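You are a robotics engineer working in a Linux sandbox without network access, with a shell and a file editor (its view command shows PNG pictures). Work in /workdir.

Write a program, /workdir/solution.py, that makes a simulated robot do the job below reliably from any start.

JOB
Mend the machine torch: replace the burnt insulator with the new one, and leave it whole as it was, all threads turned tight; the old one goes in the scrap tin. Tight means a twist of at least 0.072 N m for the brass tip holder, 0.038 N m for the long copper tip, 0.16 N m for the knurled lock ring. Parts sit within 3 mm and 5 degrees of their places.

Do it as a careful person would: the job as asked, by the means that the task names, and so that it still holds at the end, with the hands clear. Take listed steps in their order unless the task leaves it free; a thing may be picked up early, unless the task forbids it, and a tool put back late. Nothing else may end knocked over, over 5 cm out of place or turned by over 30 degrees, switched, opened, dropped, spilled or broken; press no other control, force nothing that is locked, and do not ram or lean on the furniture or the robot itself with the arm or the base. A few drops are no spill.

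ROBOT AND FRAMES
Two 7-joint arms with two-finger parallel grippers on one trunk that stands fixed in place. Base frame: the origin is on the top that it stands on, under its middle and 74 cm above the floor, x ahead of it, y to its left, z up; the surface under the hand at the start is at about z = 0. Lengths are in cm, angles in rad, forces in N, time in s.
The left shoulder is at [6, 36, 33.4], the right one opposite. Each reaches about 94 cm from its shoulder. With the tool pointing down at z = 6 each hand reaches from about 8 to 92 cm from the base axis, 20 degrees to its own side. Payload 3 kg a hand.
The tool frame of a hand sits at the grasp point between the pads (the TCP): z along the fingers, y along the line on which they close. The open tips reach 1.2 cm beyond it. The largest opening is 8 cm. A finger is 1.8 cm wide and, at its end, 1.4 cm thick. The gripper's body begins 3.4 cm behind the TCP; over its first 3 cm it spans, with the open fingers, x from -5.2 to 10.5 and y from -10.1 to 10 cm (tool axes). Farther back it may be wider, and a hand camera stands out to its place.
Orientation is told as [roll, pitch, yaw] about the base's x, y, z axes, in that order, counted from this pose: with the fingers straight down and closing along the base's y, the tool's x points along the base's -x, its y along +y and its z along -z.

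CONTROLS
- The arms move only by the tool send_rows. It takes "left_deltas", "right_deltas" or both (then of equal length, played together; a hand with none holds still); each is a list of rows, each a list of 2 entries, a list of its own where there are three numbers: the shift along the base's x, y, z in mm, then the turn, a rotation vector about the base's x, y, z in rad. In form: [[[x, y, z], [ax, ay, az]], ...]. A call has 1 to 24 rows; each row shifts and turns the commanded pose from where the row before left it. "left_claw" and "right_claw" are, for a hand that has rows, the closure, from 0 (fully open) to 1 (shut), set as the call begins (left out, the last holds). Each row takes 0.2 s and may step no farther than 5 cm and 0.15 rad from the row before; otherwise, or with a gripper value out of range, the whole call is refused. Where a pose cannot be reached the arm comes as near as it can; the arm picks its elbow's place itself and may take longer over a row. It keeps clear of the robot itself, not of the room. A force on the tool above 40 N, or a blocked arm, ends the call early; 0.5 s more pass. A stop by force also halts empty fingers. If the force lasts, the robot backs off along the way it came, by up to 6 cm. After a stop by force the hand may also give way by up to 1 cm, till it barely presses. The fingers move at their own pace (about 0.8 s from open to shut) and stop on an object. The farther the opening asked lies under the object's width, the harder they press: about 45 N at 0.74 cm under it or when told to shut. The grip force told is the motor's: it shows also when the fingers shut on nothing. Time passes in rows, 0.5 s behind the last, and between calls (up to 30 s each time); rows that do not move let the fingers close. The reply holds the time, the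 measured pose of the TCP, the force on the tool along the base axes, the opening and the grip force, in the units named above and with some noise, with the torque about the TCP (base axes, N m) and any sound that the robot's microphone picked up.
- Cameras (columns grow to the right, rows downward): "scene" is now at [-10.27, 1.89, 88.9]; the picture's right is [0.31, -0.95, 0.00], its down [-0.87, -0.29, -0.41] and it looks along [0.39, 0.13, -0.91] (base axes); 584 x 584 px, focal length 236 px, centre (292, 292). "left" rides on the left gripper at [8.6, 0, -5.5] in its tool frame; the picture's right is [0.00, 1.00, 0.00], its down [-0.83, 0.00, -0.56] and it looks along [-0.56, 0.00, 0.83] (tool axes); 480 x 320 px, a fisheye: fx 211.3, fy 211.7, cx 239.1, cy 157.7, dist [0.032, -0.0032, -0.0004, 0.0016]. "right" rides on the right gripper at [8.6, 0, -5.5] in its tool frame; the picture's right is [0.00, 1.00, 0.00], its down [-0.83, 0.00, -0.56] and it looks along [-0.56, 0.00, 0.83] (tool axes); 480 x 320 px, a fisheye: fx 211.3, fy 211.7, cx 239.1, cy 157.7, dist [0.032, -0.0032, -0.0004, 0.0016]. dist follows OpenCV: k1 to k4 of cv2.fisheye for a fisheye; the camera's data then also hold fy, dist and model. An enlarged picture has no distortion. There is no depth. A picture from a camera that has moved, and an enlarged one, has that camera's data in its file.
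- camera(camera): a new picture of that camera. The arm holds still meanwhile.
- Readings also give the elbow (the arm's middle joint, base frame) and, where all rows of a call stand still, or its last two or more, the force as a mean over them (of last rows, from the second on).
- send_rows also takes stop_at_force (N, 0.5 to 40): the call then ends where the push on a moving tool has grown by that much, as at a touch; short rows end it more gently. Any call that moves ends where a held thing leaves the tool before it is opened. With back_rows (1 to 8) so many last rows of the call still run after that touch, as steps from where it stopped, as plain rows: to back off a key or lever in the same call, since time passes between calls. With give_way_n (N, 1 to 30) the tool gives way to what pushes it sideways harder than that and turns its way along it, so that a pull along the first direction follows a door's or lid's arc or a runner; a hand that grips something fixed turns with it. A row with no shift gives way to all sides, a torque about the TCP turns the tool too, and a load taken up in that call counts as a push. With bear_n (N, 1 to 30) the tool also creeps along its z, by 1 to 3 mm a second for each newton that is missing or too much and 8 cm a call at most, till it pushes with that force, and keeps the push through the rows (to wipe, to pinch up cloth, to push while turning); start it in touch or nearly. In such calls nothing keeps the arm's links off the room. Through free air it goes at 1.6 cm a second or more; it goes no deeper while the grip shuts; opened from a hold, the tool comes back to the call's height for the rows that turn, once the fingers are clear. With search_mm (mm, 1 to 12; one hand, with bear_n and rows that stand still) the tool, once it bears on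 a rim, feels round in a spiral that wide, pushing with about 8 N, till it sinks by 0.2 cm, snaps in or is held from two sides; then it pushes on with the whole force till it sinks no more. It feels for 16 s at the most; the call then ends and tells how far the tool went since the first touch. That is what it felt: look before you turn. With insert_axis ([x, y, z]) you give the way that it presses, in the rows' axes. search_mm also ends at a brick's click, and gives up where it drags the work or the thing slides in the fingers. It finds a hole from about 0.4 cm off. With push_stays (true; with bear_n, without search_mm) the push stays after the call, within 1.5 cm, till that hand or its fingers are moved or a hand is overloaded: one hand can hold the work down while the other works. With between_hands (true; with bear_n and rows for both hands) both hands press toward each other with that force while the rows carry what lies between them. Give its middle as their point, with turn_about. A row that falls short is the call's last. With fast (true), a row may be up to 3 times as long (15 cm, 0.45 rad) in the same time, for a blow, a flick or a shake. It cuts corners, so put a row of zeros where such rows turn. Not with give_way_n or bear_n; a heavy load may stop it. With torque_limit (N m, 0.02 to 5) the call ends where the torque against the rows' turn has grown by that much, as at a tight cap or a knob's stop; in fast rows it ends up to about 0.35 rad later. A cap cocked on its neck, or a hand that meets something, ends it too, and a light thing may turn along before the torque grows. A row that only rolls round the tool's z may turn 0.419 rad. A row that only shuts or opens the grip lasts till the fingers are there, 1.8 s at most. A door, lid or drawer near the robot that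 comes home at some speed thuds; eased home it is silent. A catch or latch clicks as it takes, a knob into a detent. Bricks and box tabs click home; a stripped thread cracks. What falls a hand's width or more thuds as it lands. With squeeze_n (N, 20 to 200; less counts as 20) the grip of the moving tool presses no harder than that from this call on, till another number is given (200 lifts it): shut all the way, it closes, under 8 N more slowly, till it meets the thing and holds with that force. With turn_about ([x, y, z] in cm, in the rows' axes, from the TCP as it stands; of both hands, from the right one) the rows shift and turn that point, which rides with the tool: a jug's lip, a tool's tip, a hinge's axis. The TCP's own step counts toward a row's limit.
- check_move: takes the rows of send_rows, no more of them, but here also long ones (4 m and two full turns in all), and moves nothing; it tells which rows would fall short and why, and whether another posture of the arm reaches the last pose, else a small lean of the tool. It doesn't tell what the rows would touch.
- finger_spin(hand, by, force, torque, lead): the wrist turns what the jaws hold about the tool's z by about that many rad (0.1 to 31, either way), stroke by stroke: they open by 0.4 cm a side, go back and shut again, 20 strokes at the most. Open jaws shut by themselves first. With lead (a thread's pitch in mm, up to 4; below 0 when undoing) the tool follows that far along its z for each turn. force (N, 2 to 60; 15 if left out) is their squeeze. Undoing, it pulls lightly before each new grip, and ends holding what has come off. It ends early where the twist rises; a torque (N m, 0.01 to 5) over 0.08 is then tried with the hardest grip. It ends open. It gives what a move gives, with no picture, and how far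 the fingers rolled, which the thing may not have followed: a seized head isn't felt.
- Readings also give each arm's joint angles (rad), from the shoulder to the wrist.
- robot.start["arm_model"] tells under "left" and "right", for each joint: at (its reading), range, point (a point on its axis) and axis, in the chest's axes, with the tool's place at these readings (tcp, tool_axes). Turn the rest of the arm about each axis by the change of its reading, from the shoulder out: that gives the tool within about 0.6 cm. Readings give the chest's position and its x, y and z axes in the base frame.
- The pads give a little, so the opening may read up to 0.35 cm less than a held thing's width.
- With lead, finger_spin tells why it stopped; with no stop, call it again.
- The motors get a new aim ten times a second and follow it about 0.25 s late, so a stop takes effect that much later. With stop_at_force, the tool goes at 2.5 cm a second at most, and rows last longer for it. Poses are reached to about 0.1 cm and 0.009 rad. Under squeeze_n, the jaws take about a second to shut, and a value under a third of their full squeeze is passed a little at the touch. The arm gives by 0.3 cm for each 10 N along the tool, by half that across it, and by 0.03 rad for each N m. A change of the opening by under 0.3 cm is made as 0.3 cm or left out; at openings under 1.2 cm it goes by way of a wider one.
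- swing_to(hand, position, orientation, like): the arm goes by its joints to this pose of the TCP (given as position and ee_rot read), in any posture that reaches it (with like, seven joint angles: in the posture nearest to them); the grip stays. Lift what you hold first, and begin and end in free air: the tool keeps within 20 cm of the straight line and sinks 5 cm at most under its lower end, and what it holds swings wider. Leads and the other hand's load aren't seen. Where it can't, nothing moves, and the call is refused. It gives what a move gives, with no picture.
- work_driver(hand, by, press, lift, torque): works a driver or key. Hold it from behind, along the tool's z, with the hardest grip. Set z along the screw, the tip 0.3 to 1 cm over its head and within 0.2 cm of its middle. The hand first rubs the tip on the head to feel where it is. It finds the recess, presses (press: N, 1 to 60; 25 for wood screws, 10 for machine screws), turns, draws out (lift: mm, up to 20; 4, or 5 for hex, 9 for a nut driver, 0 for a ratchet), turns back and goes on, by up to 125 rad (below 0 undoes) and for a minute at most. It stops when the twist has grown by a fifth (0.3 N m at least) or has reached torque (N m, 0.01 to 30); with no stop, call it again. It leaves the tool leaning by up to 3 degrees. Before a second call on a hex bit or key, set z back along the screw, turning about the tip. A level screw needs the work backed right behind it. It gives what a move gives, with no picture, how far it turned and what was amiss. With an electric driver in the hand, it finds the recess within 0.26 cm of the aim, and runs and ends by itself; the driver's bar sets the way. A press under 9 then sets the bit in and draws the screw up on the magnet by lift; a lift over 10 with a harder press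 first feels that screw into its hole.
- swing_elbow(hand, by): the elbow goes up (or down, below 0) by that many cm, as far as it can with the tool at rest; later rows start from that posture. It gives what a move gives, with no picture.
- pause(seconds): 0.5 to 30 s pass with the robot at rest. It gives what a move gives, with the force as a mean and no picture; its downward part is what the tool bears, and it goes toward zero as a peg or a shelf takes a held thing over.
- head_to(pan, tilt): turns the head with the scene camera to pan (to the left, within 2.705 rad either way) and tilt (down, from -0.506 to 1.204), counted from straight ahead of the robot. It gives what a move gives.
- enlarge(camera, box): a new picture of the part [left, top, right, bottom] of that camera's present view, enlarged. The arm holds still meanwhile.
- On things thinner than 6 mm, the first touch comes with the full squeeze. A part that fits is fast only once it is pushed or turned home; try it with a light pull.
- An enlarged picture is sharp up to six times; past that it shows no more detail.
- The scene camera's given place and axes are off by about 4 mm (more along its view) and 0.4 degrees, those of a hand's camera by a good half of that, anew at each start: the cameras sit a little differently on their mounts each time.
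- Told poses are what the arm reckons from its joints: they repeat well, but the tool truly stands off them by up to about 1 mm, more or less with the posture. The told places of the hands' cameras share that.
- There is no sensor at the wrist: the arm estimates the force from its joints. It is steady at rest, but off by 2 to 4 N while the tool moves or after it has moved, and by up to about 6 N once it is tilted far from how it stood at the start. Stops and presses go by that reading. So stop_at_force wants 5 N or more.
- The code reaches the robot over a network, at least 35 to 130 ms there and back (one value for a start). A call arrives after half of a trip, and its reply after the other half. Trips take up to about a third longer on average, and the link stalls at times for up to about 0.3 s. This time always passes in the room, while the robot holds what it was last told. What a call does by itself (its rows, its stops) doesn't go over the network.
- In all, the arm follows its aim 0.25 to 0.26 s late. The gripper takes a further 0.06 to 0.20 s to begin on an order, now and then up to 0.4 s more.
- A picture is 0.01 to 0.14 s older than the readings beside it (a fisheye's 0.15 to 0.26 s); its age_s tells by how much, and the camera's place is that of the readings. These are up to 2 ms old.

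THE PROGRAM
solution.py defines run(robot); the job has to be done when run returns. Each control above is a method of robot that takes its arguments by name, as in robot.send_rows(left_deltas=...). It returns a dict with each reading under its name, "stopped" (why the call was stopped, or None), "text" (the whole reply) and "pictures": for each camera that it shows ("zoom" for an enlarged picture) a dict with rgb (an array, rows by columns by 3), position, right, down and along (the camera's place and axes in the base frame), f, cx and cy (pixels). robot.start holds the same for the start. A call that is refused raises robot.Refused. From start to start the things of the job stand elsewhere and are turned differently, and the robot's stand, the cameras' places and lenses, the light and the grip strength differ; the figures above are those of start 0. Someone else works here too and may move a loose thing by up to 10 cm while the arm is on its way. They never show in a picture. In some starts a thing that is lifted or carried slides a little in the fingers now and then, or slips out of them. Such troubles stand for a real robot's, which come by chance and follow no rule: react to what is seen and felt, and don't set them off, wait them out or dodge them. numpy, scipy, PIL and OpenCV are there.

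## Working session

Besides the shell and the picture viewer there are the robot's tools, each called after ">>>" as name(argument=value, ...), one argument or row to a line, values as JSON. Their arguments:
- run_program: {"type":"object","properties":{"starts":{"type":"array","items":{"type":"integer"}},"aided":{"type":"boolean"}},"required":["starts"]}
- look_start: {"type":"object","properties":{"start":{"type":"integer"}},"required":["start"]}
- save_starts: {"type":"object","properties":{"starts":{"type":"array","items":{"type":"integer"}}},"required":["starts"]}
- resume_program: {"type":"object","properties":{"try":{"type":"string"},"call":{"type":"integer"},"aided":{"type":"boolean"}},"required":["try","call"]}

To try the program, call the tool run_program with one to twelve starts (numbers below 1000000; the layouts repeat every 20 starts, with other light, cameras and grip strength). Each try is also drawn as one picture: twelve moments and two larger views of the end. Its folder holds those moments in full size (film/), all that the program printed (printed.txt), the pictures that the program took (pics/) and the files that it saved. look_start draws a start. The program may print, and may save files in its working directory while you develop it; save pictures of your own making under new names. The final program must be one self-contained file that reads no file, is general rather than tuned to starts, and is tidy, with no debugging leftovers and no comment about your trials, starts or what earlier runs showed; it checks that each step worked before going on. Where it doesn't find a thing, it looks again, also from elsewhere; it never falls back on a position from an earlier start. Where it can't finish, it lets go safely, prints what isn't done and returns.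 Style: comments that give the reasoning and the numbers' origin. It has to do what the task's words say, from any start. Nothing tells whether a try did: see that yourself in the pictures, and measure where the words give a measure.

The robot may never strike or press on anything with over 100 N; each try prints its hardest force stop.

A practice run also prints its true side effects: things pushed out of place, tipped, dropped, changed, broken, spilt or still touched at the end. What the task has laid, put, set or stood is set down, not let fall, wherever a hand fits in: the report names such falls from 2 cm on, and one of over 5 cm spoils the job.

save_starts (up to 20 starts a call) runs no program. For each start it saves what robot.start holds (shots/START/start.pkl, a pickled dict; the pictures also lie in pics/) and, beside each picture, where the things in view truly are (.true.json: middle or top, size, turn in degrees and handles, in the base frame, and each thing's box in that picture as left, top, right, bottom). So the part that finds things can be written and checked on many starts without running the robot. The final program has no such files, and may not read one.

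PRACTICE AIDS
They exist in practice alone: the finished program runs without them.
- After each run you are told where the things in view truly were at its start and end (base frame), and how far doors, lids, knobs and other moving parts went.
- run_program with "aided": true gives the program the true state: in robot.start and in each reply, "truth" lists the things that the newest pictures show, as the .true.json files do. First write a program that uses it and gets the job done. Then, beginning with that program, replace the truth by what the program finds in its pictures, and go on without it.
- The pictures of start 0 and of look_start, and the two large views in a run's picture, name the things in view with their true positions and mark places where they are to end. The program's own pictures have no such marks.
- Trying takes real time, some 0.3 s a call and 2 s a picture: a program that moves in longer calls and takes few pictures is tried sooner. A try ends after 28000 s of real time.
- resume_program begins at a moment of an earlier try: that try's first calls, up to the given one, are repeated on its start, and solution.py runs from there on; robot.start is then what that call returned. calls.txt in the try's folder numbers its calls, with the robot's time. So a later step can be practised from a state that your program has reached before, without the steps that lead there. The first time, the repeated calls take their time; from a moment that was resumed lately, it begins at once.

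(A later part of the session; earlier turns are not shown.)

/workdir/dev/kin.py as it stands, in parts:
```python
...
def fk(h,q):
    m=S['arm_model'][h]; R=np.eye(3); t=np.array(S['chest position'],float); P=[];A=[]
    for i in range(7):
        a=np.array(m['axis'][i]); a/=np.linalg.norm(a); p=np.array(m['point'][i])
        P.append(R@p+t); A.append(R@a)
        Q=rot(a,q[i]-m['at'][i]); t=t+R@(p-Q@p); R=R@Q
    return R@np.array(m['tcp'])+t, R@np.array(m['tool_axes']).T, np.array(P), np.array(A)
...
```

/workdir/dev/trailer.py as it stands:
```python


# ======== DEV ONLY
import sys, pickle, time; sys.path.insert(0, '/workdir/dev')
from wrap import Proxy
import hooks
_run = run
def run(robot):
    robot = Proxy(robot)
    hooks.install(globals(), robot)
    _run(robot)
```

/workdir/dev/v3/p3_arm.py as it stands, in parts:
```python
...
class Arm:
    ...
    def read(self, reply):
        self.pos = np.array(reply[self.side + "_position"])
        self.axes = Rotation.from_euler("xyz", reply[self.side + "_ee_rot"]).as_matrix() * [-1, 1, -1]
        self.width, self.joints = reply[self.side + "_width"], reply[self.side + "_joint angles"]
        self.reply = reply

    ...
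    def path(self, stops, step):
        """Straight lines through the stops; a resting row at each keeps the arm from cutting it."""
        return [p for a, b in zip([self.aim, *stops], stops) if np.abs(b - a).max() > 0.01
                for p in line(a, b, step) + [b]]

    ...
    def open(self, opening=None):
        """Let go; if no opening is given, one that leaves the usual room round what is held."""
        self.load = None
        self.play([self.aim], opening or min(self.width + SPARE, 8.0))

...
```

```bash
cd /workdir && cat > /tmp/sw.py <<'E'
import sys; sys.path.insert(0,'/workdir/dev')
from kin import fk,np
G={}; exec(open('/workdir/dev/p1_geometry.py').read(),G)
leaf=G['easel'](np.array([43.18,-13.28,-1.3]))
for h,a,b in [('left',[-0.967,0.276,1.932,2.478,-0.368,0.796,-0.517],[0.92,-0.1,0.0,2.48,-0.0,0.8,-0.8]),
  ('right',[-1.3,0.5,2.3,2.4,-0.4,1.1,-0.3],[1.0,-0.3,0.0,2.4,0.0,1.0,-0.6]),('left',[2.9,0.8,-1.8,2.6,1.0,1.1,-0.9],[1.0,-0.2,0.1,2.6,0.0,0.7,-0.2]),
  ('left',[-1.1,0.6,2.1,2.7,-0.6,0.9,0.1],[1.0,-0.3,-0.0,2.7,-0.0,0.7,-0.4]),('left',[-0.2,0.6,1.4,2.2,-0.7,1.0,-1.1],[0.8,0.1,0.3,2.2,-0.1,0.8,-1.6])]:
    print(h)
    for t in np.linspace(0,1,5):
        x,R,P,A=fk(h,np.array(a)*(1-t)+np.array(b)*t); H=x+G['HAND']@R.T
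        print('  ',x.round(1),R[:,2].round(2),'leaf',leaf(H).min().round(1),'low',H[:,2].min().round(1))
E
python /tmp/sw.py
```

```text
left
   [32.  -2.1 22.6] [ 0. -0. -1.] leaf 10.2 low 26.2
   [31.2 -0.4 17.2] [-0.06  0.12 -0.99] leaf 7.6 low 19.7
   [31.9  0.9 15.9] [-0.05  0.18 -0.98] leaf 6.1 low 18.3
   [33.1  0.9 18.3] [-0.02  0.14 -0.99] leaf 6.4 low 21.2
   [33.6 -0.2 22.5] [-0.02  0.03 -1.  ] leaf 8.2 low 25.8
right
   [32.6 -0.5 33.6] [ 0.    0.03 -1.  ] leaf 14.2 low 37.1
   [29.5 -0.2 21.5] [-0.16 -0.2  -0.97] leaf 9.6 low 23.0
   [29.8 -1.4 18.1] [-0.11 -0.32 -0.94] leaf 8.1 low 19.7
   [31.4 -0.1 23.7] [ 0.01 -0.24 -0.97] leaf 10.1 low 26.7
   [30.6  2.3 33.4] [ 0.02  0.04 -1.  ] leaf 15.4 low 36.7
left
   [24.1  0.2 19.9] [-0.08 -0.02 -1.  ] leaf 14.3 low 22.7
   [23.9  7.1  9.2] [-0.26  0.28 -0.92] leaf 6.9 low 10.6
   [20.8  6.8  7. ] [-0.36  0.32 -0.88] leaf 7.9 low 7.1
   [21.5  1.6 12.4] [-0.27  0.18 -0.95] leaf 11.6 low 13.2
   [26.  -2.6 22.9] [ 0.04 -0.03 -1.  ] leaf 15.6 low 26.2
left
   [24.1  2.9 22.2] [-0.06  0.   -1.  ] leaf 14.8 low 25.2
   [20.4  6.2 11.7] [-0.19  0.26 -0.94] leaf 11.8 low 12.9
   [22.7  9.1  8.9] [-0.13  0.38 -0.92] leaf 8.2 low 10.7
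   [26.9  7.  13.8] [-0.01  0.27 -0.96] leaf 8.4 low 16.3
   [27.7  2.1 23. ] [ 0.02 -0.04 -1.  ] leaf 12.8 low 26.3
left
   [ 28.3 -11.8  21.2] [-0.03  0.03 -1.  ] leaf 14.7 low 24.3
   [ 27.5 -11.   17. ] [-0.04  0.13 -0.99] leaf 13.4 low 19.1
   [ 28.4 -10.8  16.3] [-0.02  0.15 -0.99] leaf 12.5 low 18.2
   [ 30.1 -11.5  19. ] [ 0.02  0.1  -0.99] leaf 12.8 low 21.6
   [ 31.6 -12.9  24.5] [ 0.06 -0.02 -1.  ] leaf 14.4 low 27.6
```

```bash
cd /workdir && cat dev/build.sh && wc -l dev/p*.py && cat dev/p1_geometry.py
```

```text
#!/bin/bash
cd /workdir; python - "$1" <<'P'
import sys
parts=[open(f'dev/{n}.py').read().strip('\n') for n in ('p1_geometry','p2_vision','p3_arm','p4_job')]
s='\n\n\n'.join(parts)+'\n'
if sys.argv[1]=='dev': s+=open('dev/trailer.py').read()
open('solution.py','w').write(s); compile(s,'solution.py','exec')
P
  254 dev/p1_geometry.py
  212 dev/p2_vision.py
  189 dev/p3_arm.py
  647 dev/p4_job.py
   10 dev/pk.py
 1312 total
"""Mend the machine torch: swap its burnt insulator for the new one and scrap the old.

From the neck up the torch is: insulator and gas diffuser (both loose on a stem), tip
holder (screwed on, the tip screwed into it), nozzle (loose) and lock ring (screwed on
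over the nozzle's flange). The parts come off from the top, wait on the table and go
back in the reverse order. The tip stays in its holder and the ring on its nozzle.

One arm does all the work on the torch, so only that arm needs the torch's axis to a
fraction of a millimetre. The other carries what lies out of the first one's reach.

Lengths are in cm, angles in rad, forces in N, twists in N m. A hand's pose is the array
[x, y, z, yaw, pitch]. The sizes of things are measured from pictures and by touch.
"""
import cv2
import numpy as np
from scipy.spatial.transform import Rotation

UP = np.array([0.0, 0.0, 1.0])
TURN = 2 * np.pi


class Setback(Exception):
    """A step has not worked; the text says why."""


# ---------------------------------------------------------------- geometry

def unit(v):
    return v / np.linalg.norm(v, axis=-1, keepdims=True)


def wrap(angle):
    return (angle + np.pi) % TURN - np.pi


def at(xy, z):
    return np.array([xy[0], xy[1], z], float)


def pose(xy, z, yaw, pitch=0.0):
    return np.array([xy[0], xy[1], z, yaw, pitch], float)


def raised(p, z):
    """The same pose at another height."""
    return pose(p, z, p[3], p[4])


def line(a, b, step=4.0, turn=0.14):
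    """Poses from a (left out) to b, within a row's limits of 5 cm and 0.15 rad."""
    n = max(np.linalg.norm(b[:3] - a[:3]) / step, np.linalg.norm(b[3:] - a[3:]) / turn)
    return list(np.linspace(a, b, max(1, int(np.ceil(n))) + 1)[1:])


def gap(a, b):
    """How far apart two poses are; a radian moves the hand's ends by 10 cm."""
    return np.linalg.norm((a - b) * [1, 1, 1, 10, 10])


def tool_axes(yaw, pitch):
    """The tool's x, y, z as columns. A positive pitch lifts the camera's side."""
    return Rotation.from_euler("yz", [pitch, yaw]).as_matrix() * [-1, 1, -1]


def lattice(xs, ys, zs):
    return np.stack(np.meshgrid(xs, ys, zs), -1).reshape(-1, 3).astype(float)


def around(reach, step):
    """The offsets from -reach to reach, zero among them."""
    n = round(reach / step)
    return np.arange(-n, n + 1) * step


def local(points, place):
    """Coordinates along and across a thing that stands at place = (x, y, yaw)."""
    d, c, s = points[..., :2] - place[:2], np.cos(place[2]), np.sin(place[2])
    return d @ [c, s], d @ [-s, c]


def placed(points, places):
    """A thing's own points in the base frame, for each of the places (x, y, yaw)."""
    x, y, yaw = places.T[..., None]
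    c, s, (a, b, z) = np.cos(yaw), np.sin(yaw), points.T
    return np.stack(np.broadcast_arrays(x + c * a - s * b, y + s * a + c * b, z), -1)


# ---------------------------------------------------------------- the things

# Colour tests. They take log(red/green), log(blue/green) and log(green), each less the
# table's, which cancels a camera's cast and exposure. Each bound lies about halfway
# between the table (0, 0, 0) and the material, whose usual values are given.
def is_green(a, b, light):
    return (a < -0.25) & (b < 0.1)  # (-0.55, -0.25)


def is_copper(a, b, light):
    return (a > 0.25) & (b < -0.2)  # (0.5, -0.6)


def is_brass(a, b, light):
    return (a > 0.05) & (b < -0.3)  # (0.2, -0.8); copper passes too


def is_red(a, b, light):
    return (a > 0.25) & (b > -0.1)  # (0.55, 0.2)


def is_blue(a, b, light):
    return (a < 0.05) & (b > 0.25)  # (-0.15, 0.5)


def is_white(a, b, light):
    return (a > -0.25) & (b > 0.08) & (light > -0.4)  # (-0.08, 0.16, 0.3)


def is_burnt(a, b, light):
    return (a > -0.02) & (a < 0.25) & (b < 0.2) & (light < -0.7)  # (0.1, 0.05, -1.2 and less)


SPARE = 1.4  # the open fingers pass a part by 0.7 on each side


class Part:
    """A round part of the torch.

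    profile: (height, radius) from its foot up; bore: the radius of its hole;
    seat: the height of its foot when it is set on the torch; hold: the TCP's height over
    its foot; widths: the least and the most that the gripper reads when it holds the part;
    sag: how much lower than its foot's due place something of it may hang;
    droop: the slope of its axis when it lies on its side.
    """

    def __init__(self, name, profile, bore, seat, colour=None, hold=0.0, widths=(0, 0), sag=0.0, droop=0.0):
        self.name, self.profile, self.bore, self.seat = name, np.array(profile, float), bore, seat
        self.colour, self.hold, self.widths, self.sag, self.droop = colour, hold, widths, sag, droop
        self.height, self.radius = self.profile.max(0)
        self.hang = hold + sag
        self.opening = widths[1] + SPARE

    def fills(self, points, axis):
        """Which of the points, counted from the foot, lie in the part's material."""
        along = points @ axis
        across = np.linalg.norm(points - along[..., None] * axis, axis=-1)
        wall = np.interp(along, *self.profile.T, left=0, right=0)
        return (across >= self.bore) & (across < wall - 0.03)


# The short parts are held with the finger tips (1.2 beyond the TCP) just over their foot.
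OLD = Part("burnt insulator", [(0, 0.96), (1.0, 0.96)], 0.58, 7.0, is_burnt, 1.4, (1.6, 2.1), 0.5)
NEW = Part("new insulator", [(0, 0.96), (1.0, 0.96)], 0.58, 7.0, is_green, 1.4, (1.6, 2.1), 0.5)
DIFFUSER = Part("gas diffuser", [(0, 0.95), (1.6, 0.95)], 0.57, 8.0, is_white, 1.45, (1.6, 2.1), 1.0)
HOLDER = Part("tip holder", [(0, 0.85), (2.2, 0.85), (2.2, 0.47), (3.6, 0.47), (4.4, 0.29)],
              0, 10.15, is_brass, 1.5, (1.35, 1.95), 1.5)
# The nozzle has the loose lock ring round its foot. It is held on its straight wall with its
# top 0.8 under the gripper's body; the ring sags by 0.9, and it can slide by 4 and still hang on.
NOZZLE = Part("nozzle", [(0, 1.87), (1.7, 1.87), (1.7, 1.28), (6.4, 1.28), (8.8, 1.03)],
              0.81, 5.4, is_copper, 5.9, (2.0, 2.85), 4.9, 0.12)
# Two outlines that are only looked at: the ring alone, and ring and nozzle screwed down.
RING = Part("lock ring", [(0, 1.87), (1.7, 1.87)], 1.28, 4.55, widths=(3.4, 4.1))
TORCH = Part("torch", [(0, 1.85), (1.7, 1.85), (1.7, 1.28), (7.25, 1.28), (9.65, 1.03)], 0.81, 4.55)


class Thread:
    """A screwed part and the strokes that turn it.

    home: the height of its foot when it is tight; tight, loose: the height of the grip then
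    and when it is just off; started: the turns made in putting it on;
    slant: the hand's pitch; rolls: the ends of a stroke, as yaws from the arm's heading.
    """

    def __init__(self, part, home, tight, loose, lead, started, slant, opening, rolls):
        self.part, self.home, self.tight, self.loose, self.lead = part, home, tight, loose, lead
        self.started, self.slant, self.opening, self.rolls = started, slant, opening, rolls
        self.turns = (loose - tight) / lead

    def grip(self, axis, yaw, z):
        """A slanted hand stays 0.3 back, which keeps its body 0.5 clear of the nozzle."""
        back = 0.3 * tool_axes(yaw, self.slant)[:, 2] * (self.slant > 0)
        return np.r_[at(axis, z) - back, yaw, self.slant]

    def sweep(self, axis, yaws, z, rise=0.0):
        """Poses round the axis from the first yaw (left out) to the second."""
        n = max(1, int(np.ceil(abs(yaws[1] - yaws[0]) / 0.145)))
        return [self.grip(axis, *p) for p in np.linspace([yaws[0], z], [yaws[1], z + rise], n + 1)[1:]]


# The fingers are too short to reach the ring from above, past the nozzle. Slanted by 50 degrees
# the hand has the nozzle's top between its body and its camera, and can sweep a third of a turn.
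RING_THREAD = Thread(RING, 4.55, 5.4, 6.3, 0.15, 0.0, np.radians(50), 4.9, (0.4, 2.5))
HOLDER_THREAD = Thread(HOLDER, 9.6, 11.1, 11.65, 0.125, 0.67, 0.0, 2.9, (-1.25, 2.94))

NECK_TOP, STEM_TOP = 7.1, 10.5  # how high the lock ring may sit, and the end of the stud on the bare stem
TIP_GRIP = 13.25  # here the pads are on the tip alone, 0.25 over the holder
PLATE, BLOCK, TIN = (4.5, 6.0, 1.0), (2.4, 2.4, 2.7), (6.0, 5.0, 3.0)  # half sides and top
TIN_FLOOR = 0.4
LEAFLET_HALF, LEAFLET_TOP, LEAFLET_DEPTH, LEAFLET_LEAN = 21.0, 26.5, 19.3, 0.53


def shell(low, high, gap=1.0):
    """Points on the faces of a box."""
    points = lattice(*[np.linspace(a, b, int(np.ceil((b - a) / gap)) + 1) for a, b in zip(low, high)])
    return points[(np.isclose(points, low) | np.isclose(points, high)).any(1)]


# The hand in tool axes: the gripper's body in two steps, the box on its back, the camera
# and the wrist.
HAND = np.vstack([shell([-1.9, -10.3, -6], [1.9, 10.3, -3.6]), shell([-2.8, -10.5, -11], [2.8, 10.5, -6], 2),
                  shell([-5.3, -2, -8.6], [-3, 2, -4.8]), shell([7.5, -1.3, -8.6], [11, 1.3, -5.3]),
                  shell([-4.5, -4.5, -27], [4.5, 4.5, -11], 2.5)])


def finger_points(opening):
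    w = opening / 2
    finger = np.vstack([shell([-0.9, w, -0.8], [0.9, w + 1.4, 1.2], 0.7),
                        shell([-1.1, w + 0.8, -3.6], [1.1, w + 2.6, -1.6])])
    return np.vstack([finger, finger * [1, -1, 1]])


def hand_depth(pitch):
    """How high the TCP has to be for the hand to clear the table by 0.15 at that pitch."""
    return 0.15 - (np.vstack([HAND, finger_points(0)]) @ tool_axes(0, pitch)[2]).min()


# Obstacles are functions that give, for points, a lower bound of the distance from them.
def post(xy, radius, top):
    xy = np.array(xy[:2], float)
    return lambda p: np.maximum(np.linalg.norm(p[..., :2] - xy, axis=-1) - radius, p[..., 2] - top)


def rod(part, foot, axis):
    def distance(p):
        along = (p - foot) @ axis
        across = np.linalg.norm(p - foot - along[..., None] * axis, axis=-1)
        return np.max([across - part.radius, -along, along - part.height], 0)
    return distance


def slab(place, size, hollow=False):
    def distance(p):
        a, b = local(p, place)
        out = np.maximum(np.abs(a) - size[0], np.abs(b) - size[1])
        return np.maximum(np.abs(out + 0.3) - 0.3 if hollow else out, p[..., 2] - size[2])
    return distance


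def easel(place):
    """The leaflet, by the middle of its foot line; it leans back towards its own +y."""
    def distance(p):
        a, b = local(p, place)
        face = (LEAFLET_LEAN * p[..., 2] - b) / np.hypot(1, LEAFLET_LEAN)
        return np.max([np.abs(a) - LEAFLET_HALF, face, p[..., 2] - LEAFLET_TOP, b - LEAFLET_DEPTH], 0)
    return distance
```

```bash
cd /workdir && cat dev/p2_vision.py
```

```text
# ---------------------------------------------------------------- seeing

FINGER_ROW = 205  # the fingers and the gripper's body fill a hand camera's picture from here down
EDGE = 0.03  # a slope of the log picture that is well over the grain's and the wood's
SEEN = 0.28  # an outline scores 0.45 and more on its part, 0.16 at the most on bare wood
FOUND, SURE = 0.37, 0.6  # with the colour: 0.45 to 0.85 on the part, up to 0.3 on anything else
LOCATED = 0.45  # a border scores 0.6 and more on its thing


class View:
    """A picture with its camera's data. wood is the table's colour for that camera."""

    def __init__(self, picture, eye_error, wood):
        self.rgb, self.wood = picture["rgb"], wood
        self.eye = np.array(picture["position"]) + eye_error
        self.axes = unit(np.array([picture[k] for k in ("right", "down", "along")], float))
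        self.focal = np.array([picture["f"], picture.get("fy") or picture["f"]])
        self.middle = np.array([picture["cx"], picture["cy"]])
        self.lens = picture["dist"] if picture.get("model") == "fisheye" else None

    def project(self, points):
        d = (points - self.eye) @ self.axes.T
        r = np.maximum(np.hypot(d[..., 0], d[..., 1]), 1e-9)
        angle = np.minimum(np.arctan2(r, d[..., 2]), 1.5)
        if self.lens is None:
            radius = np.tan(angle)
        else:
            radius = angle * (1 + np.polyval([*self.lens[::-1], 0], angle * angle))
        return self.middle + self.focal * d[..., :2] * (radius / r)[..., None]

    def shows(self, points):
        """Which points fall in the part of a fisheye picture that the hand leaves free."""
        uv = self.project(points)
        return (np.linalg.norm(uv - self.middle, axis=-1) < 225) & (uv[..., 1] > 2) & (uv[..., 1] < FINGER_ROW)

    def sample(self, image, points):
        """The image's values where the points fall; zero outside it."""
        uv, image = self.project(points).astype(np.float32).reshape(1, -1, 2), image.astype(np.float32)
        found = [cv2.remap(image, uv[:, k:k + 30000], None, cv2.INTER_LINEAR)  # it takes under 2 ** 15
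                 for k in range(0, uv.shape[1], 30000)]
        return np.hstack(found).reshape(points.shape[:-1] + image.shape[2:])

    def logs(self, blur):
        """In logarithms an edge is as strong in the shade as in the light."""
        return np.log(cv2.GaussianBlur(self.rgb.astype(np.float32), (0, 0), blur) + 8)

    def colours(self):
        red, green, blue = self.logs(0.8).transpose(2, 0, 1)
        return np.dstack([red - green, blue - green, green]) - self.wood

    def mask(self, colour):
        return colour(*self.colours().transpose(2, 0, 1))

    def edges(self, point, step):
        """Cosine and sine of twice the gradient's direction, fading out where it is weak.

        They are blurred so that a search round the point, in such steps, misses no edge.
        """
        blur = max(1.0, 0.6 * step * self.focal[0] / np.linalg.norm(point - self.eye))
        logs = self.logs(blur)
        gx, gy = (cv2.Sobel(logs, cv2.CV_32F, *order) * blur / 8 for order in ((1, 0), (0, 1)))
        xx, yy, xy = (gx * gx).mean(2), (gy * gy).mean(2), (gx * gy).mean(2)
        return np.dstack([xx - yy, 2 * xy]) / (xx + yy + EDGE ** 2)[..., None]


def border(size, grow, z):
    """Points round a rectangle of the given half sides, grown by so much."""
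    steps = np.linspace(-1, 1, 7)
    points = lattice(steps, steps, [0])
    return points[np.abs(points).max(1) == 1] * (np.array(size) + grow) + z * UP


def leaflet_border(grow):
    """Points along the foot and up the lower half of both sides of the leaflet's face."""
    foot = [(a, 0, 0) for a in np.linspace(-20, 20, 21)]
    sides = [(s * (LEAFLET_HALF + grow), LEAFLET_LEAN * z, z) for s in (-1, 1) for z in range(2, 12)]
    return np.vstack([np.array(foot) + [0, -grow, 0], sides])


def locate(views, colour, inside, outside, places):
    """Find a large thing by its colour: the place (x, y, yaw) at which most of the points
    just inside its border show the colour and fewest of those just outside do.

    Starts from the best of the given places and returns the place and a score up to 1.
    """
    masks = [cv2.GaussianBlur(v.mask(colour).astype(np.float32), (0, 0), 1.5) for v in views]

    def share(points):
        shown = [v.shows(points) for v in views]
        hits = sum(s * v.sample(m, points) for v, m, s in zip(views, masks, shown))
        return (hits / np.maximum(sum(shown), 1)).mean(-1)

    for reach in (3.0, 1.0, 0.3, 0.0):
        scores = np.concatenate([share(placed(inside, p)) - share(placed(outside, p))
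                                 for p in np.array_split(places, len(places) // 2000 + 1)])
        best = places[scores.argmax()]
        places = best + reach * lattice(around(1, 0.25), around(1, 0.25), around(0.12, 0.03))
    return best, scores.max()


def outline(part, foot, axis, eye):
    """The part's edges that the eye sees, as points from its foot and their tangents."""
    to_eye = eye - foot
    across = to_eye - (to_eye @ axis) * axis
    u = unit(across)
    v = np.cross(axis, u)
    flat = np.diff(part.profile[:, 0]) == 0
    square = np.r_[True, flat] | np.r_[flat, True]
    rims = list(part.profile[square])
    if part.bore:
        rims.append((part.height * (to_eye @ axis > part.height / 2), part.bore))
    points, tangents = [], []
    for h, r in rims:
        a = np.linspace(0, TURN, int(14 + 22 * r), endpoint=False)[:, None]
        points.append(h * axis + r * (np.cos(a) * u + np.sin(a) * v))
        tangents.append(np.cos(a) * v - np.sin(a) * u)
    for (h0, r0), (h1, r1) in zip(part.profile[:-1], part.profile[1:]):
        if h1 == h0:
            continue
        # A cone's wall turns away from the eye where the cosine of the angle from u is:
        cosine = (r0 + (r1 - r0) * (to_eye @ axis - h0) / (h1 - h0)) / np.linalg.norm(across)
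        for side in (-1, 1) if abs(cosine) < 1 else ():
            w = cosine * u + side * np.sqrt(1 - cosine ** 2) * v
            a, b = h0 * axis + r0 * w, h1 * axis + r1 * w
            points.append(a + np.linspace(0.1, 0.9, int(2 + 4 * (h1 - h0)))[:, None] * (b - a))
            tangents.append(np.tile(unit(b - a), (len(points[-1]), 1)))
    points, tangents = np.vstack(points), np.vstack(tangents)
    rays = points[:, None] + unit(to_eye - points)[:, None] * np.arange(0.1, 9, 0.1)[:, None]
    seen = ~part.fills(rays, axis).any(1)
    return points[seen], tangents[seen]


def silhouette(part, foot, axis, eye):
    """Some 40 points, from the part's foot, that the eye sees it on, and as many just beside it."""
    middle = axis * part.height / 2
    sight, u, v = np.linalg.svd([eye - foot - middle])[2]
    steps = around(np.hypot(part.height / 2, part.radius) + 0.6, 0.2)[:, None]
    plane = middle + steps[:, None] * u + steps * v
    covered = part.fills(plane[:, :, None] + steps * sight, axis).any(-1)
    near, far = (cv2.dilate(covered.astype(np.uint8), np.ones((n, n))) for n in (3, 5))
    return [points[::len(points) // 40 + 1] for points in (plane[covered], plane[far > near])]


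def match(view, edges, part, feet, axis, mask=None):
    """For each foot, how well the picture's edges run along the part's outline (up to 1).

    Where the part might be anywhere, a mask of its colour is given, and more is asked, as
    corners and shadows fit two sides of an outline: the worst side counts as much as the whole,
    and the colour has to fill half of the silhouette more than of the ground beside it.
    """
    foot = feet.mean(0)
    points, tangents = outline(part, foot, axis, view.eye)
    pixels = view.project(foot + points)
    du, dv = (view.project(foot + points + 0.01 * tangents) - pixels).T
    angle = np.arctan2(dv, du)
    found = view.sample(edges, feet[:, None] + points)
    fits = -found[..., 0] * np.cos(2 * angle) - found[..., 1] * np.sin(2 * angle)
    if mask is None:
        return fits.mean(1)
    outward = np.sign(((pixels - pixels.mean(0)) * np.c_[-dv, du]).sum(1))
    sides = np.maximum(outward * np.cos(angle - np.arange(8)[:, None] * TURN / 8), 0.01) ** 4
    worst = np.maximum((fits @ sides.T / sides.sum(1)).min(1), 0)
    on, beside = (view.sample(mask, feet[:, None] + p).mean(1) for p in silhouette(part, foot, axis, view.eye))
    return (fits.mean(1) + worst) / 2 * np.clip((on - beside) / 0.5, 0, 1)


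def fit_upright(view, part, foot, reach, mask=None, depth=False):
    """Score, foot and axis of the upright part within reach of a guess, sought coarse to fine.

    With depth the height is sought too; only the long torch tells that in one picture.
    """
    for reach, step in ((reach, 0.12 if depth else 0.08), (0.25, 0.04), (0.06, 0.015)):
        feet = foot + lattice(around(reach, step), around(reach, step), around(min(reach, 1) * depth, step))
        scores = match(view, view.edges(foot, step), part, feet, UP, mask)
        foot = feet[scores.argmax()]
    return scores.max(), foot, UP


def fit_fallen(view, part, ground, reach, mask):
    """The same for a part that lies on its side within reach of a point of the ground."""
    heading, middle = 0.0, ground + (part.radius + part.droop * (part.radius - part.height / 2)) * UP
    for reach, step, turns in ((reach, reach / 12, around(3.1, 0.15)), (0.4, 0.1, around(0.2, 0.05)),
                               (0.12, 0.04, around(0.06, 0.02))):
        edges, middles = view.edges(middle, step), middle + lattice(around(reach, step), around(reach, step), [0])
        axes = [unit(np.array([np.cos(h), np.sin(h), -part.droop])) for h in heading + turns]
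        scores = np.array([match(view, edges, part, middles - a * part.height / 2, a, mask) for a in axes])
        k, n = np.unravel_index(scores.argmax(), scores.shape)
        heading, middle = heading + turns[k], middles[n]
    return scores.max(), middle - axes[k] * part.height / 2, axes[k]


def level(view, part, axis):
    """The height of the part's foot on the torch's axis, and its score."""
    feet = at(axis, part.seat) + lattice(around(0.06, 0.06), around(0.06, 0.06), np.arange(-1, 3, 0.03))
    scores = match(view, view.edges(feet[0], 0.05), part, feet, UP)
    return feet[scores.argmax(), 2], scores.max()


def spots(view, part, points, things):
    """The points, best first, where a patch of the part's colour stands out from its ground
    and none of the known things is in the line of sight."""
    mask = view.mask(part.colour).astype(np.float32)
    # From the overview's height a part is some 5 pixels in radius.
    patches = cv2.GaussianBlur(mask, (0, 0), 2.5) - cv2.GaussianBlur(mask, (0, 0), 8)
    scores = view.sample(patches, points) * view.shows(points)
    points = points[np.argsort(-scores)[:np.sum(scores > 0.08)]]
    rays = np.linspace(points, view.eye, 80)
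    points = points[np.min([distance(rays) for distance in things], (0, 1)) > 0.3]
    while len(points):
        yield points[0]
        points = points[np.linalg.norm(points - points[0], axis=1) > 3]
```

```bash
cd /workdir && cat dev/p3_arm.py
```

```text
# ---------------------------------------------------------------- one arm

NEAR, FAR = 31.0, 75.0  # from its base, an arm reaches the table upright between these


class Arm:
    """One arm with its gripper and camera. aim is the commanded pose, which rows count from."""

    def __init__(self, robot, side):
        self.robot, self.side = robot, side
        self.sign = 1 if side == "left" else -1
        model = robot.start["arm_model"][side]
        self.base = np.array(model["point"][0][:2])
        self.wrist = np.sort(self.sign * np.array(model["range"][6]))
        self.opening, self.load = 8.0, None
        self.offset = 0.0  # of the load's axis from the TCP, along the tool's x
        self.barred = []  # poses at which the arm has fallen short
        self.eye_error, self.wood, self.mount = np.zeros(3), 0.0, None
        self.read(robot.start)
        self.adopt()

    def read(self, reply):
        self.pos = np.array(reply[self.side + "_position"])
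        self.axes = Rotation.from_euler("xyz", reply[self.side + "_ee_rot"]).as_matrix() * [-1, 1, -1]
        self.width, self.joints = reply[self.side + "_width"], reply[self.side + "_joint angles"]
        self.reply = reply

    def adopt(self, near=None):
        """Take the measured pose as the aim, as the robot does after a stop.

        The yaw counts on past half a turn, as the wrist joint does; near tells which turn.
        """
        if near is None:
            near = self.heading(self.pos) + self.sign * self.joints[6]
        yaw = near + wrap(np.arctan2(-self.axes[0, 1], self.axes[1, 1]) - near)
        self.aim = np.r_[self.pos, yaw, np.arctan2(self.axes[2, 0], -self.axes[2, 2])]
        self.aim_axes = self.axes

    def heading(self, xy):
        return np.arctan2(xy[1] - self.base[1], xy[0] - self.base[0])

    def reach(self, points):
        return np.linalg.norm(points[..., :2] - self.base, axis=-1)

    def roll_range(self, xy):
        """The yaws that keep the wrist 0.3 from its stops, as (least, most)."""
        return self.heading(xy) + self.wrist + [0.3, -0.3]

    def may_reach(self, p):
        """A first, cheap test, by the wrist's place 21 behind the TCP."""
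        least, most = self.roll_range(p)
        return least < p[3] < most and NEAR < self.reach(p[:3] - 21 * tool_axes(*p[3:])[:, 2]) < FAR

    def rows(self, poses):
        """Rows through the poses, rounded as the robot rounds them, and where they lead."""
        pos, axes, rows = self.aim[:3], self.aim_axes, []
        for p in poses:
            shift = np.round((p[:3] - pos) * 10, 1)
            turn = np.round(Rotation.from_matrix(tool_axes(*p[3:]) @ axes.T).as_rotvec(), 3)
            turn *= np.abs(turn).max() > 0.0015  # a resting row stays one
            pos, axes = pos + shift / 10, Rotation.from_rotvec(turn).as_matrix() @ axes
            rows.append([shift.tolist(), turn.tolist()])
        return rows, pos, axes

    def can(self, stops):
        """Whether the arm can follow straight lines through the stops."""
        lines = list(zip([self.aim, *stops], stops))
        barred = [q for q in self.barred if gap(q, self.aim) > 3]  # it has to get away from one
        if any(gap(p, q) < 2.5 for q in barred for a, b in lines for p in line(a, b, 2.0)):
            return False
        poses = [p for a, b in lines for p in line(a, b, 99, 2.0)]
        reply = self.robot.check_move(**{self.side + "_deltas": self.rows(poses)[0]})
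        return "fall short" not in reply["text"]

    def play(self, poses, opening=None, **options):
        """Go through the poses, a row each. False if the arm stopped or fell short."""
        if opening is not None:
            self.opening = opening
        for k in range(0, len(poses), 24):
            batch = poses[k:k + 24]
            rows, pos, axes = self.rows(batch)
            order = {self.side + "_deltas": rows, self.side + "_claw": 1 - self.opening / 8}
            self.read(self.robot.send_rows(**order, **options))
            arrived = not self.reply["stopped"] and "out of reach" not in self.reply["text"]
            if arrived:
                self.aim, self.aim_axes = np.r_[pos, batch[-1][3:]], axes
            else:
                self.adopt(batch[len(batch) // 2][3])
            if self.load and "left the tool" in self.reply["text"]:
                self.shut()  # that is also told of a part that has only slid; the width decides
                raise Setback(f"the {self.load.name} has slid in the fingers")
            if self.load and self.width < 0.5:
                name, self.load = self.load.name, None
                raise Setback(f"the {name} has slipped out of the fingers")
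            if not arrived:
                return False
        return True

    def path(self, stops, step):
        """Straight lines through the stops; a resting row at each keeps the arm from cutting it."""
        return [p for a, b in zip([self.aim, *stops], stops) if np.abs(b - a).max() > 0.01
                for p in line(a, b, step) + [b]]

    def follow(self, poses, opening=None):
        if not self.play(poses, opening):
            why = self.reply["stopped"] or "out of reach"
            if "force" not in why:
                self.barred.append(self.aim)
            raise Setback(f"the {self.side} arm did not get to {poses[-1][:3].round()} ({why})")

    def go(self, goal, step=4.0):
        self.follow(self.path([goal], step))

    def rise(self, z, step=4.0):
        self.go(raised(self.aim, max(z, self.aim[2])), step=step)

    def centre(self, goal):
        """Joint friction leaves the hand up to 0.1 off: aim past the goal by what is missing."""
        self.go(goal)
        for _ in range(2):
            miss = goal[:2] - self.pos[:2]
            if np.linalg.norm(miss) > 0.04:
                self.go(self.aim + np.r_[miss, 0, 0, 0])

    def feel_to(self, z, force, opening=None, slack=0.6):
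        """Go down or up to z, or until the push has grown by force. True if within slack of z.

        The force reading jumps by up to 4 N as the arm sets off, so one early stop proves nothing.
        """
        goal = raised(self.aim, z)
        for _ in range(2):
            self.play([self.aim, *line(self.aim, goal, 0.4), goal], opening, stop_at_force=force)
            if abs(self.pos[2] - z) < 0.6:
                break
        return abs(self.pos[2] - z) < slack

    def shut(self, squeeze=22):
        """Grip; 22 N hold a part against some 18 N along the fingers, and then let it slide."""
        self.play([self.aim], 0.0, squeeze_n=squeeze)

    def open(self, opening=None):
        """Let go; if no opening is given, one that leaves the usual room round what is held."""
        self.load = None
        self.play([self.aim], opening or min(self.width + SPARE, 8.0))

    def expect(self, part, widths=None):
        """Make sure that the shut fingers have the part between them."""
        least, most = widths or part.widths
        if not least < self.width < most:
            raise Setback(f"the fingers do not find the {part.name}")

    def twisted(self):
        """With the upper arm upright, joints 1 and 3 share an axis and drift apart as the hand
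        rolls. The elbow would then swing out sideways, towards the wall, on the next long way."""
        return abs(self.joints[2]) > 1.1

    def untwist(self):
        q = self.joints
        self.read(self.robot.swing_to(hand=self.side, position=self.pos.tolist(),
                                      orientation=list(self.reply[self.side + "_ee_rot"]),
                                      like=[q[0] + q[2], q[1], 0.0, q[3], 0.0, q[5], q[6]]))
        self.adopt()

    def view(self, picture):
        return View(picture, self.axes @ self.eye_error, self.wood)

    def look(self):
        picture = self.robot.camera(camera=self.side)["pictures"][self.side]
        if self.mount is None:
            self.mount = self.view(picture)  # the same camera, in tool axes
            self.mount.eye, self.mount.axes = (self.mount.eye - self.pos) @ self.axes, self.mount.axes @ self.axes
        view = self.view(picture)
        if np.isscalar(self.wood):
            # The middle of the picture looks at the table's working area, which is mostly bare.
            table = lattice(np.arange(14, 38), np.arange(-20, 20), [0])
            self.wood = view.wood = np.median(view.sample(view.colours(), table[view.shows(table)]), 0)
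        return view

    def zoom(self, part, foot, margin):
        """An enlarged picture that takes in the part and a margin round it."""
        r = part.radius + margin
        box = foot + lattice([-r, r], [-r, r], [0, part.height])
        pixels = self.mount.project((box - self.pos) @ self.axes)
        low, high, size = pixels.min(0), pixels.max(0), self.mount.rgb.shape[1::-1]
        half = np.clip((high - low).max() / 2, 40, 110)  # under 80 pixels it shows no more
        middle = np.clip((low + high) / 2, half, np.array(size) - half)
        box = [int(v) for v in np.r_[middle - half, middle + half]]
        return self.view(self.robot.enlarge(camera=self.side, box=box)["pictures"]["zoom"])
```

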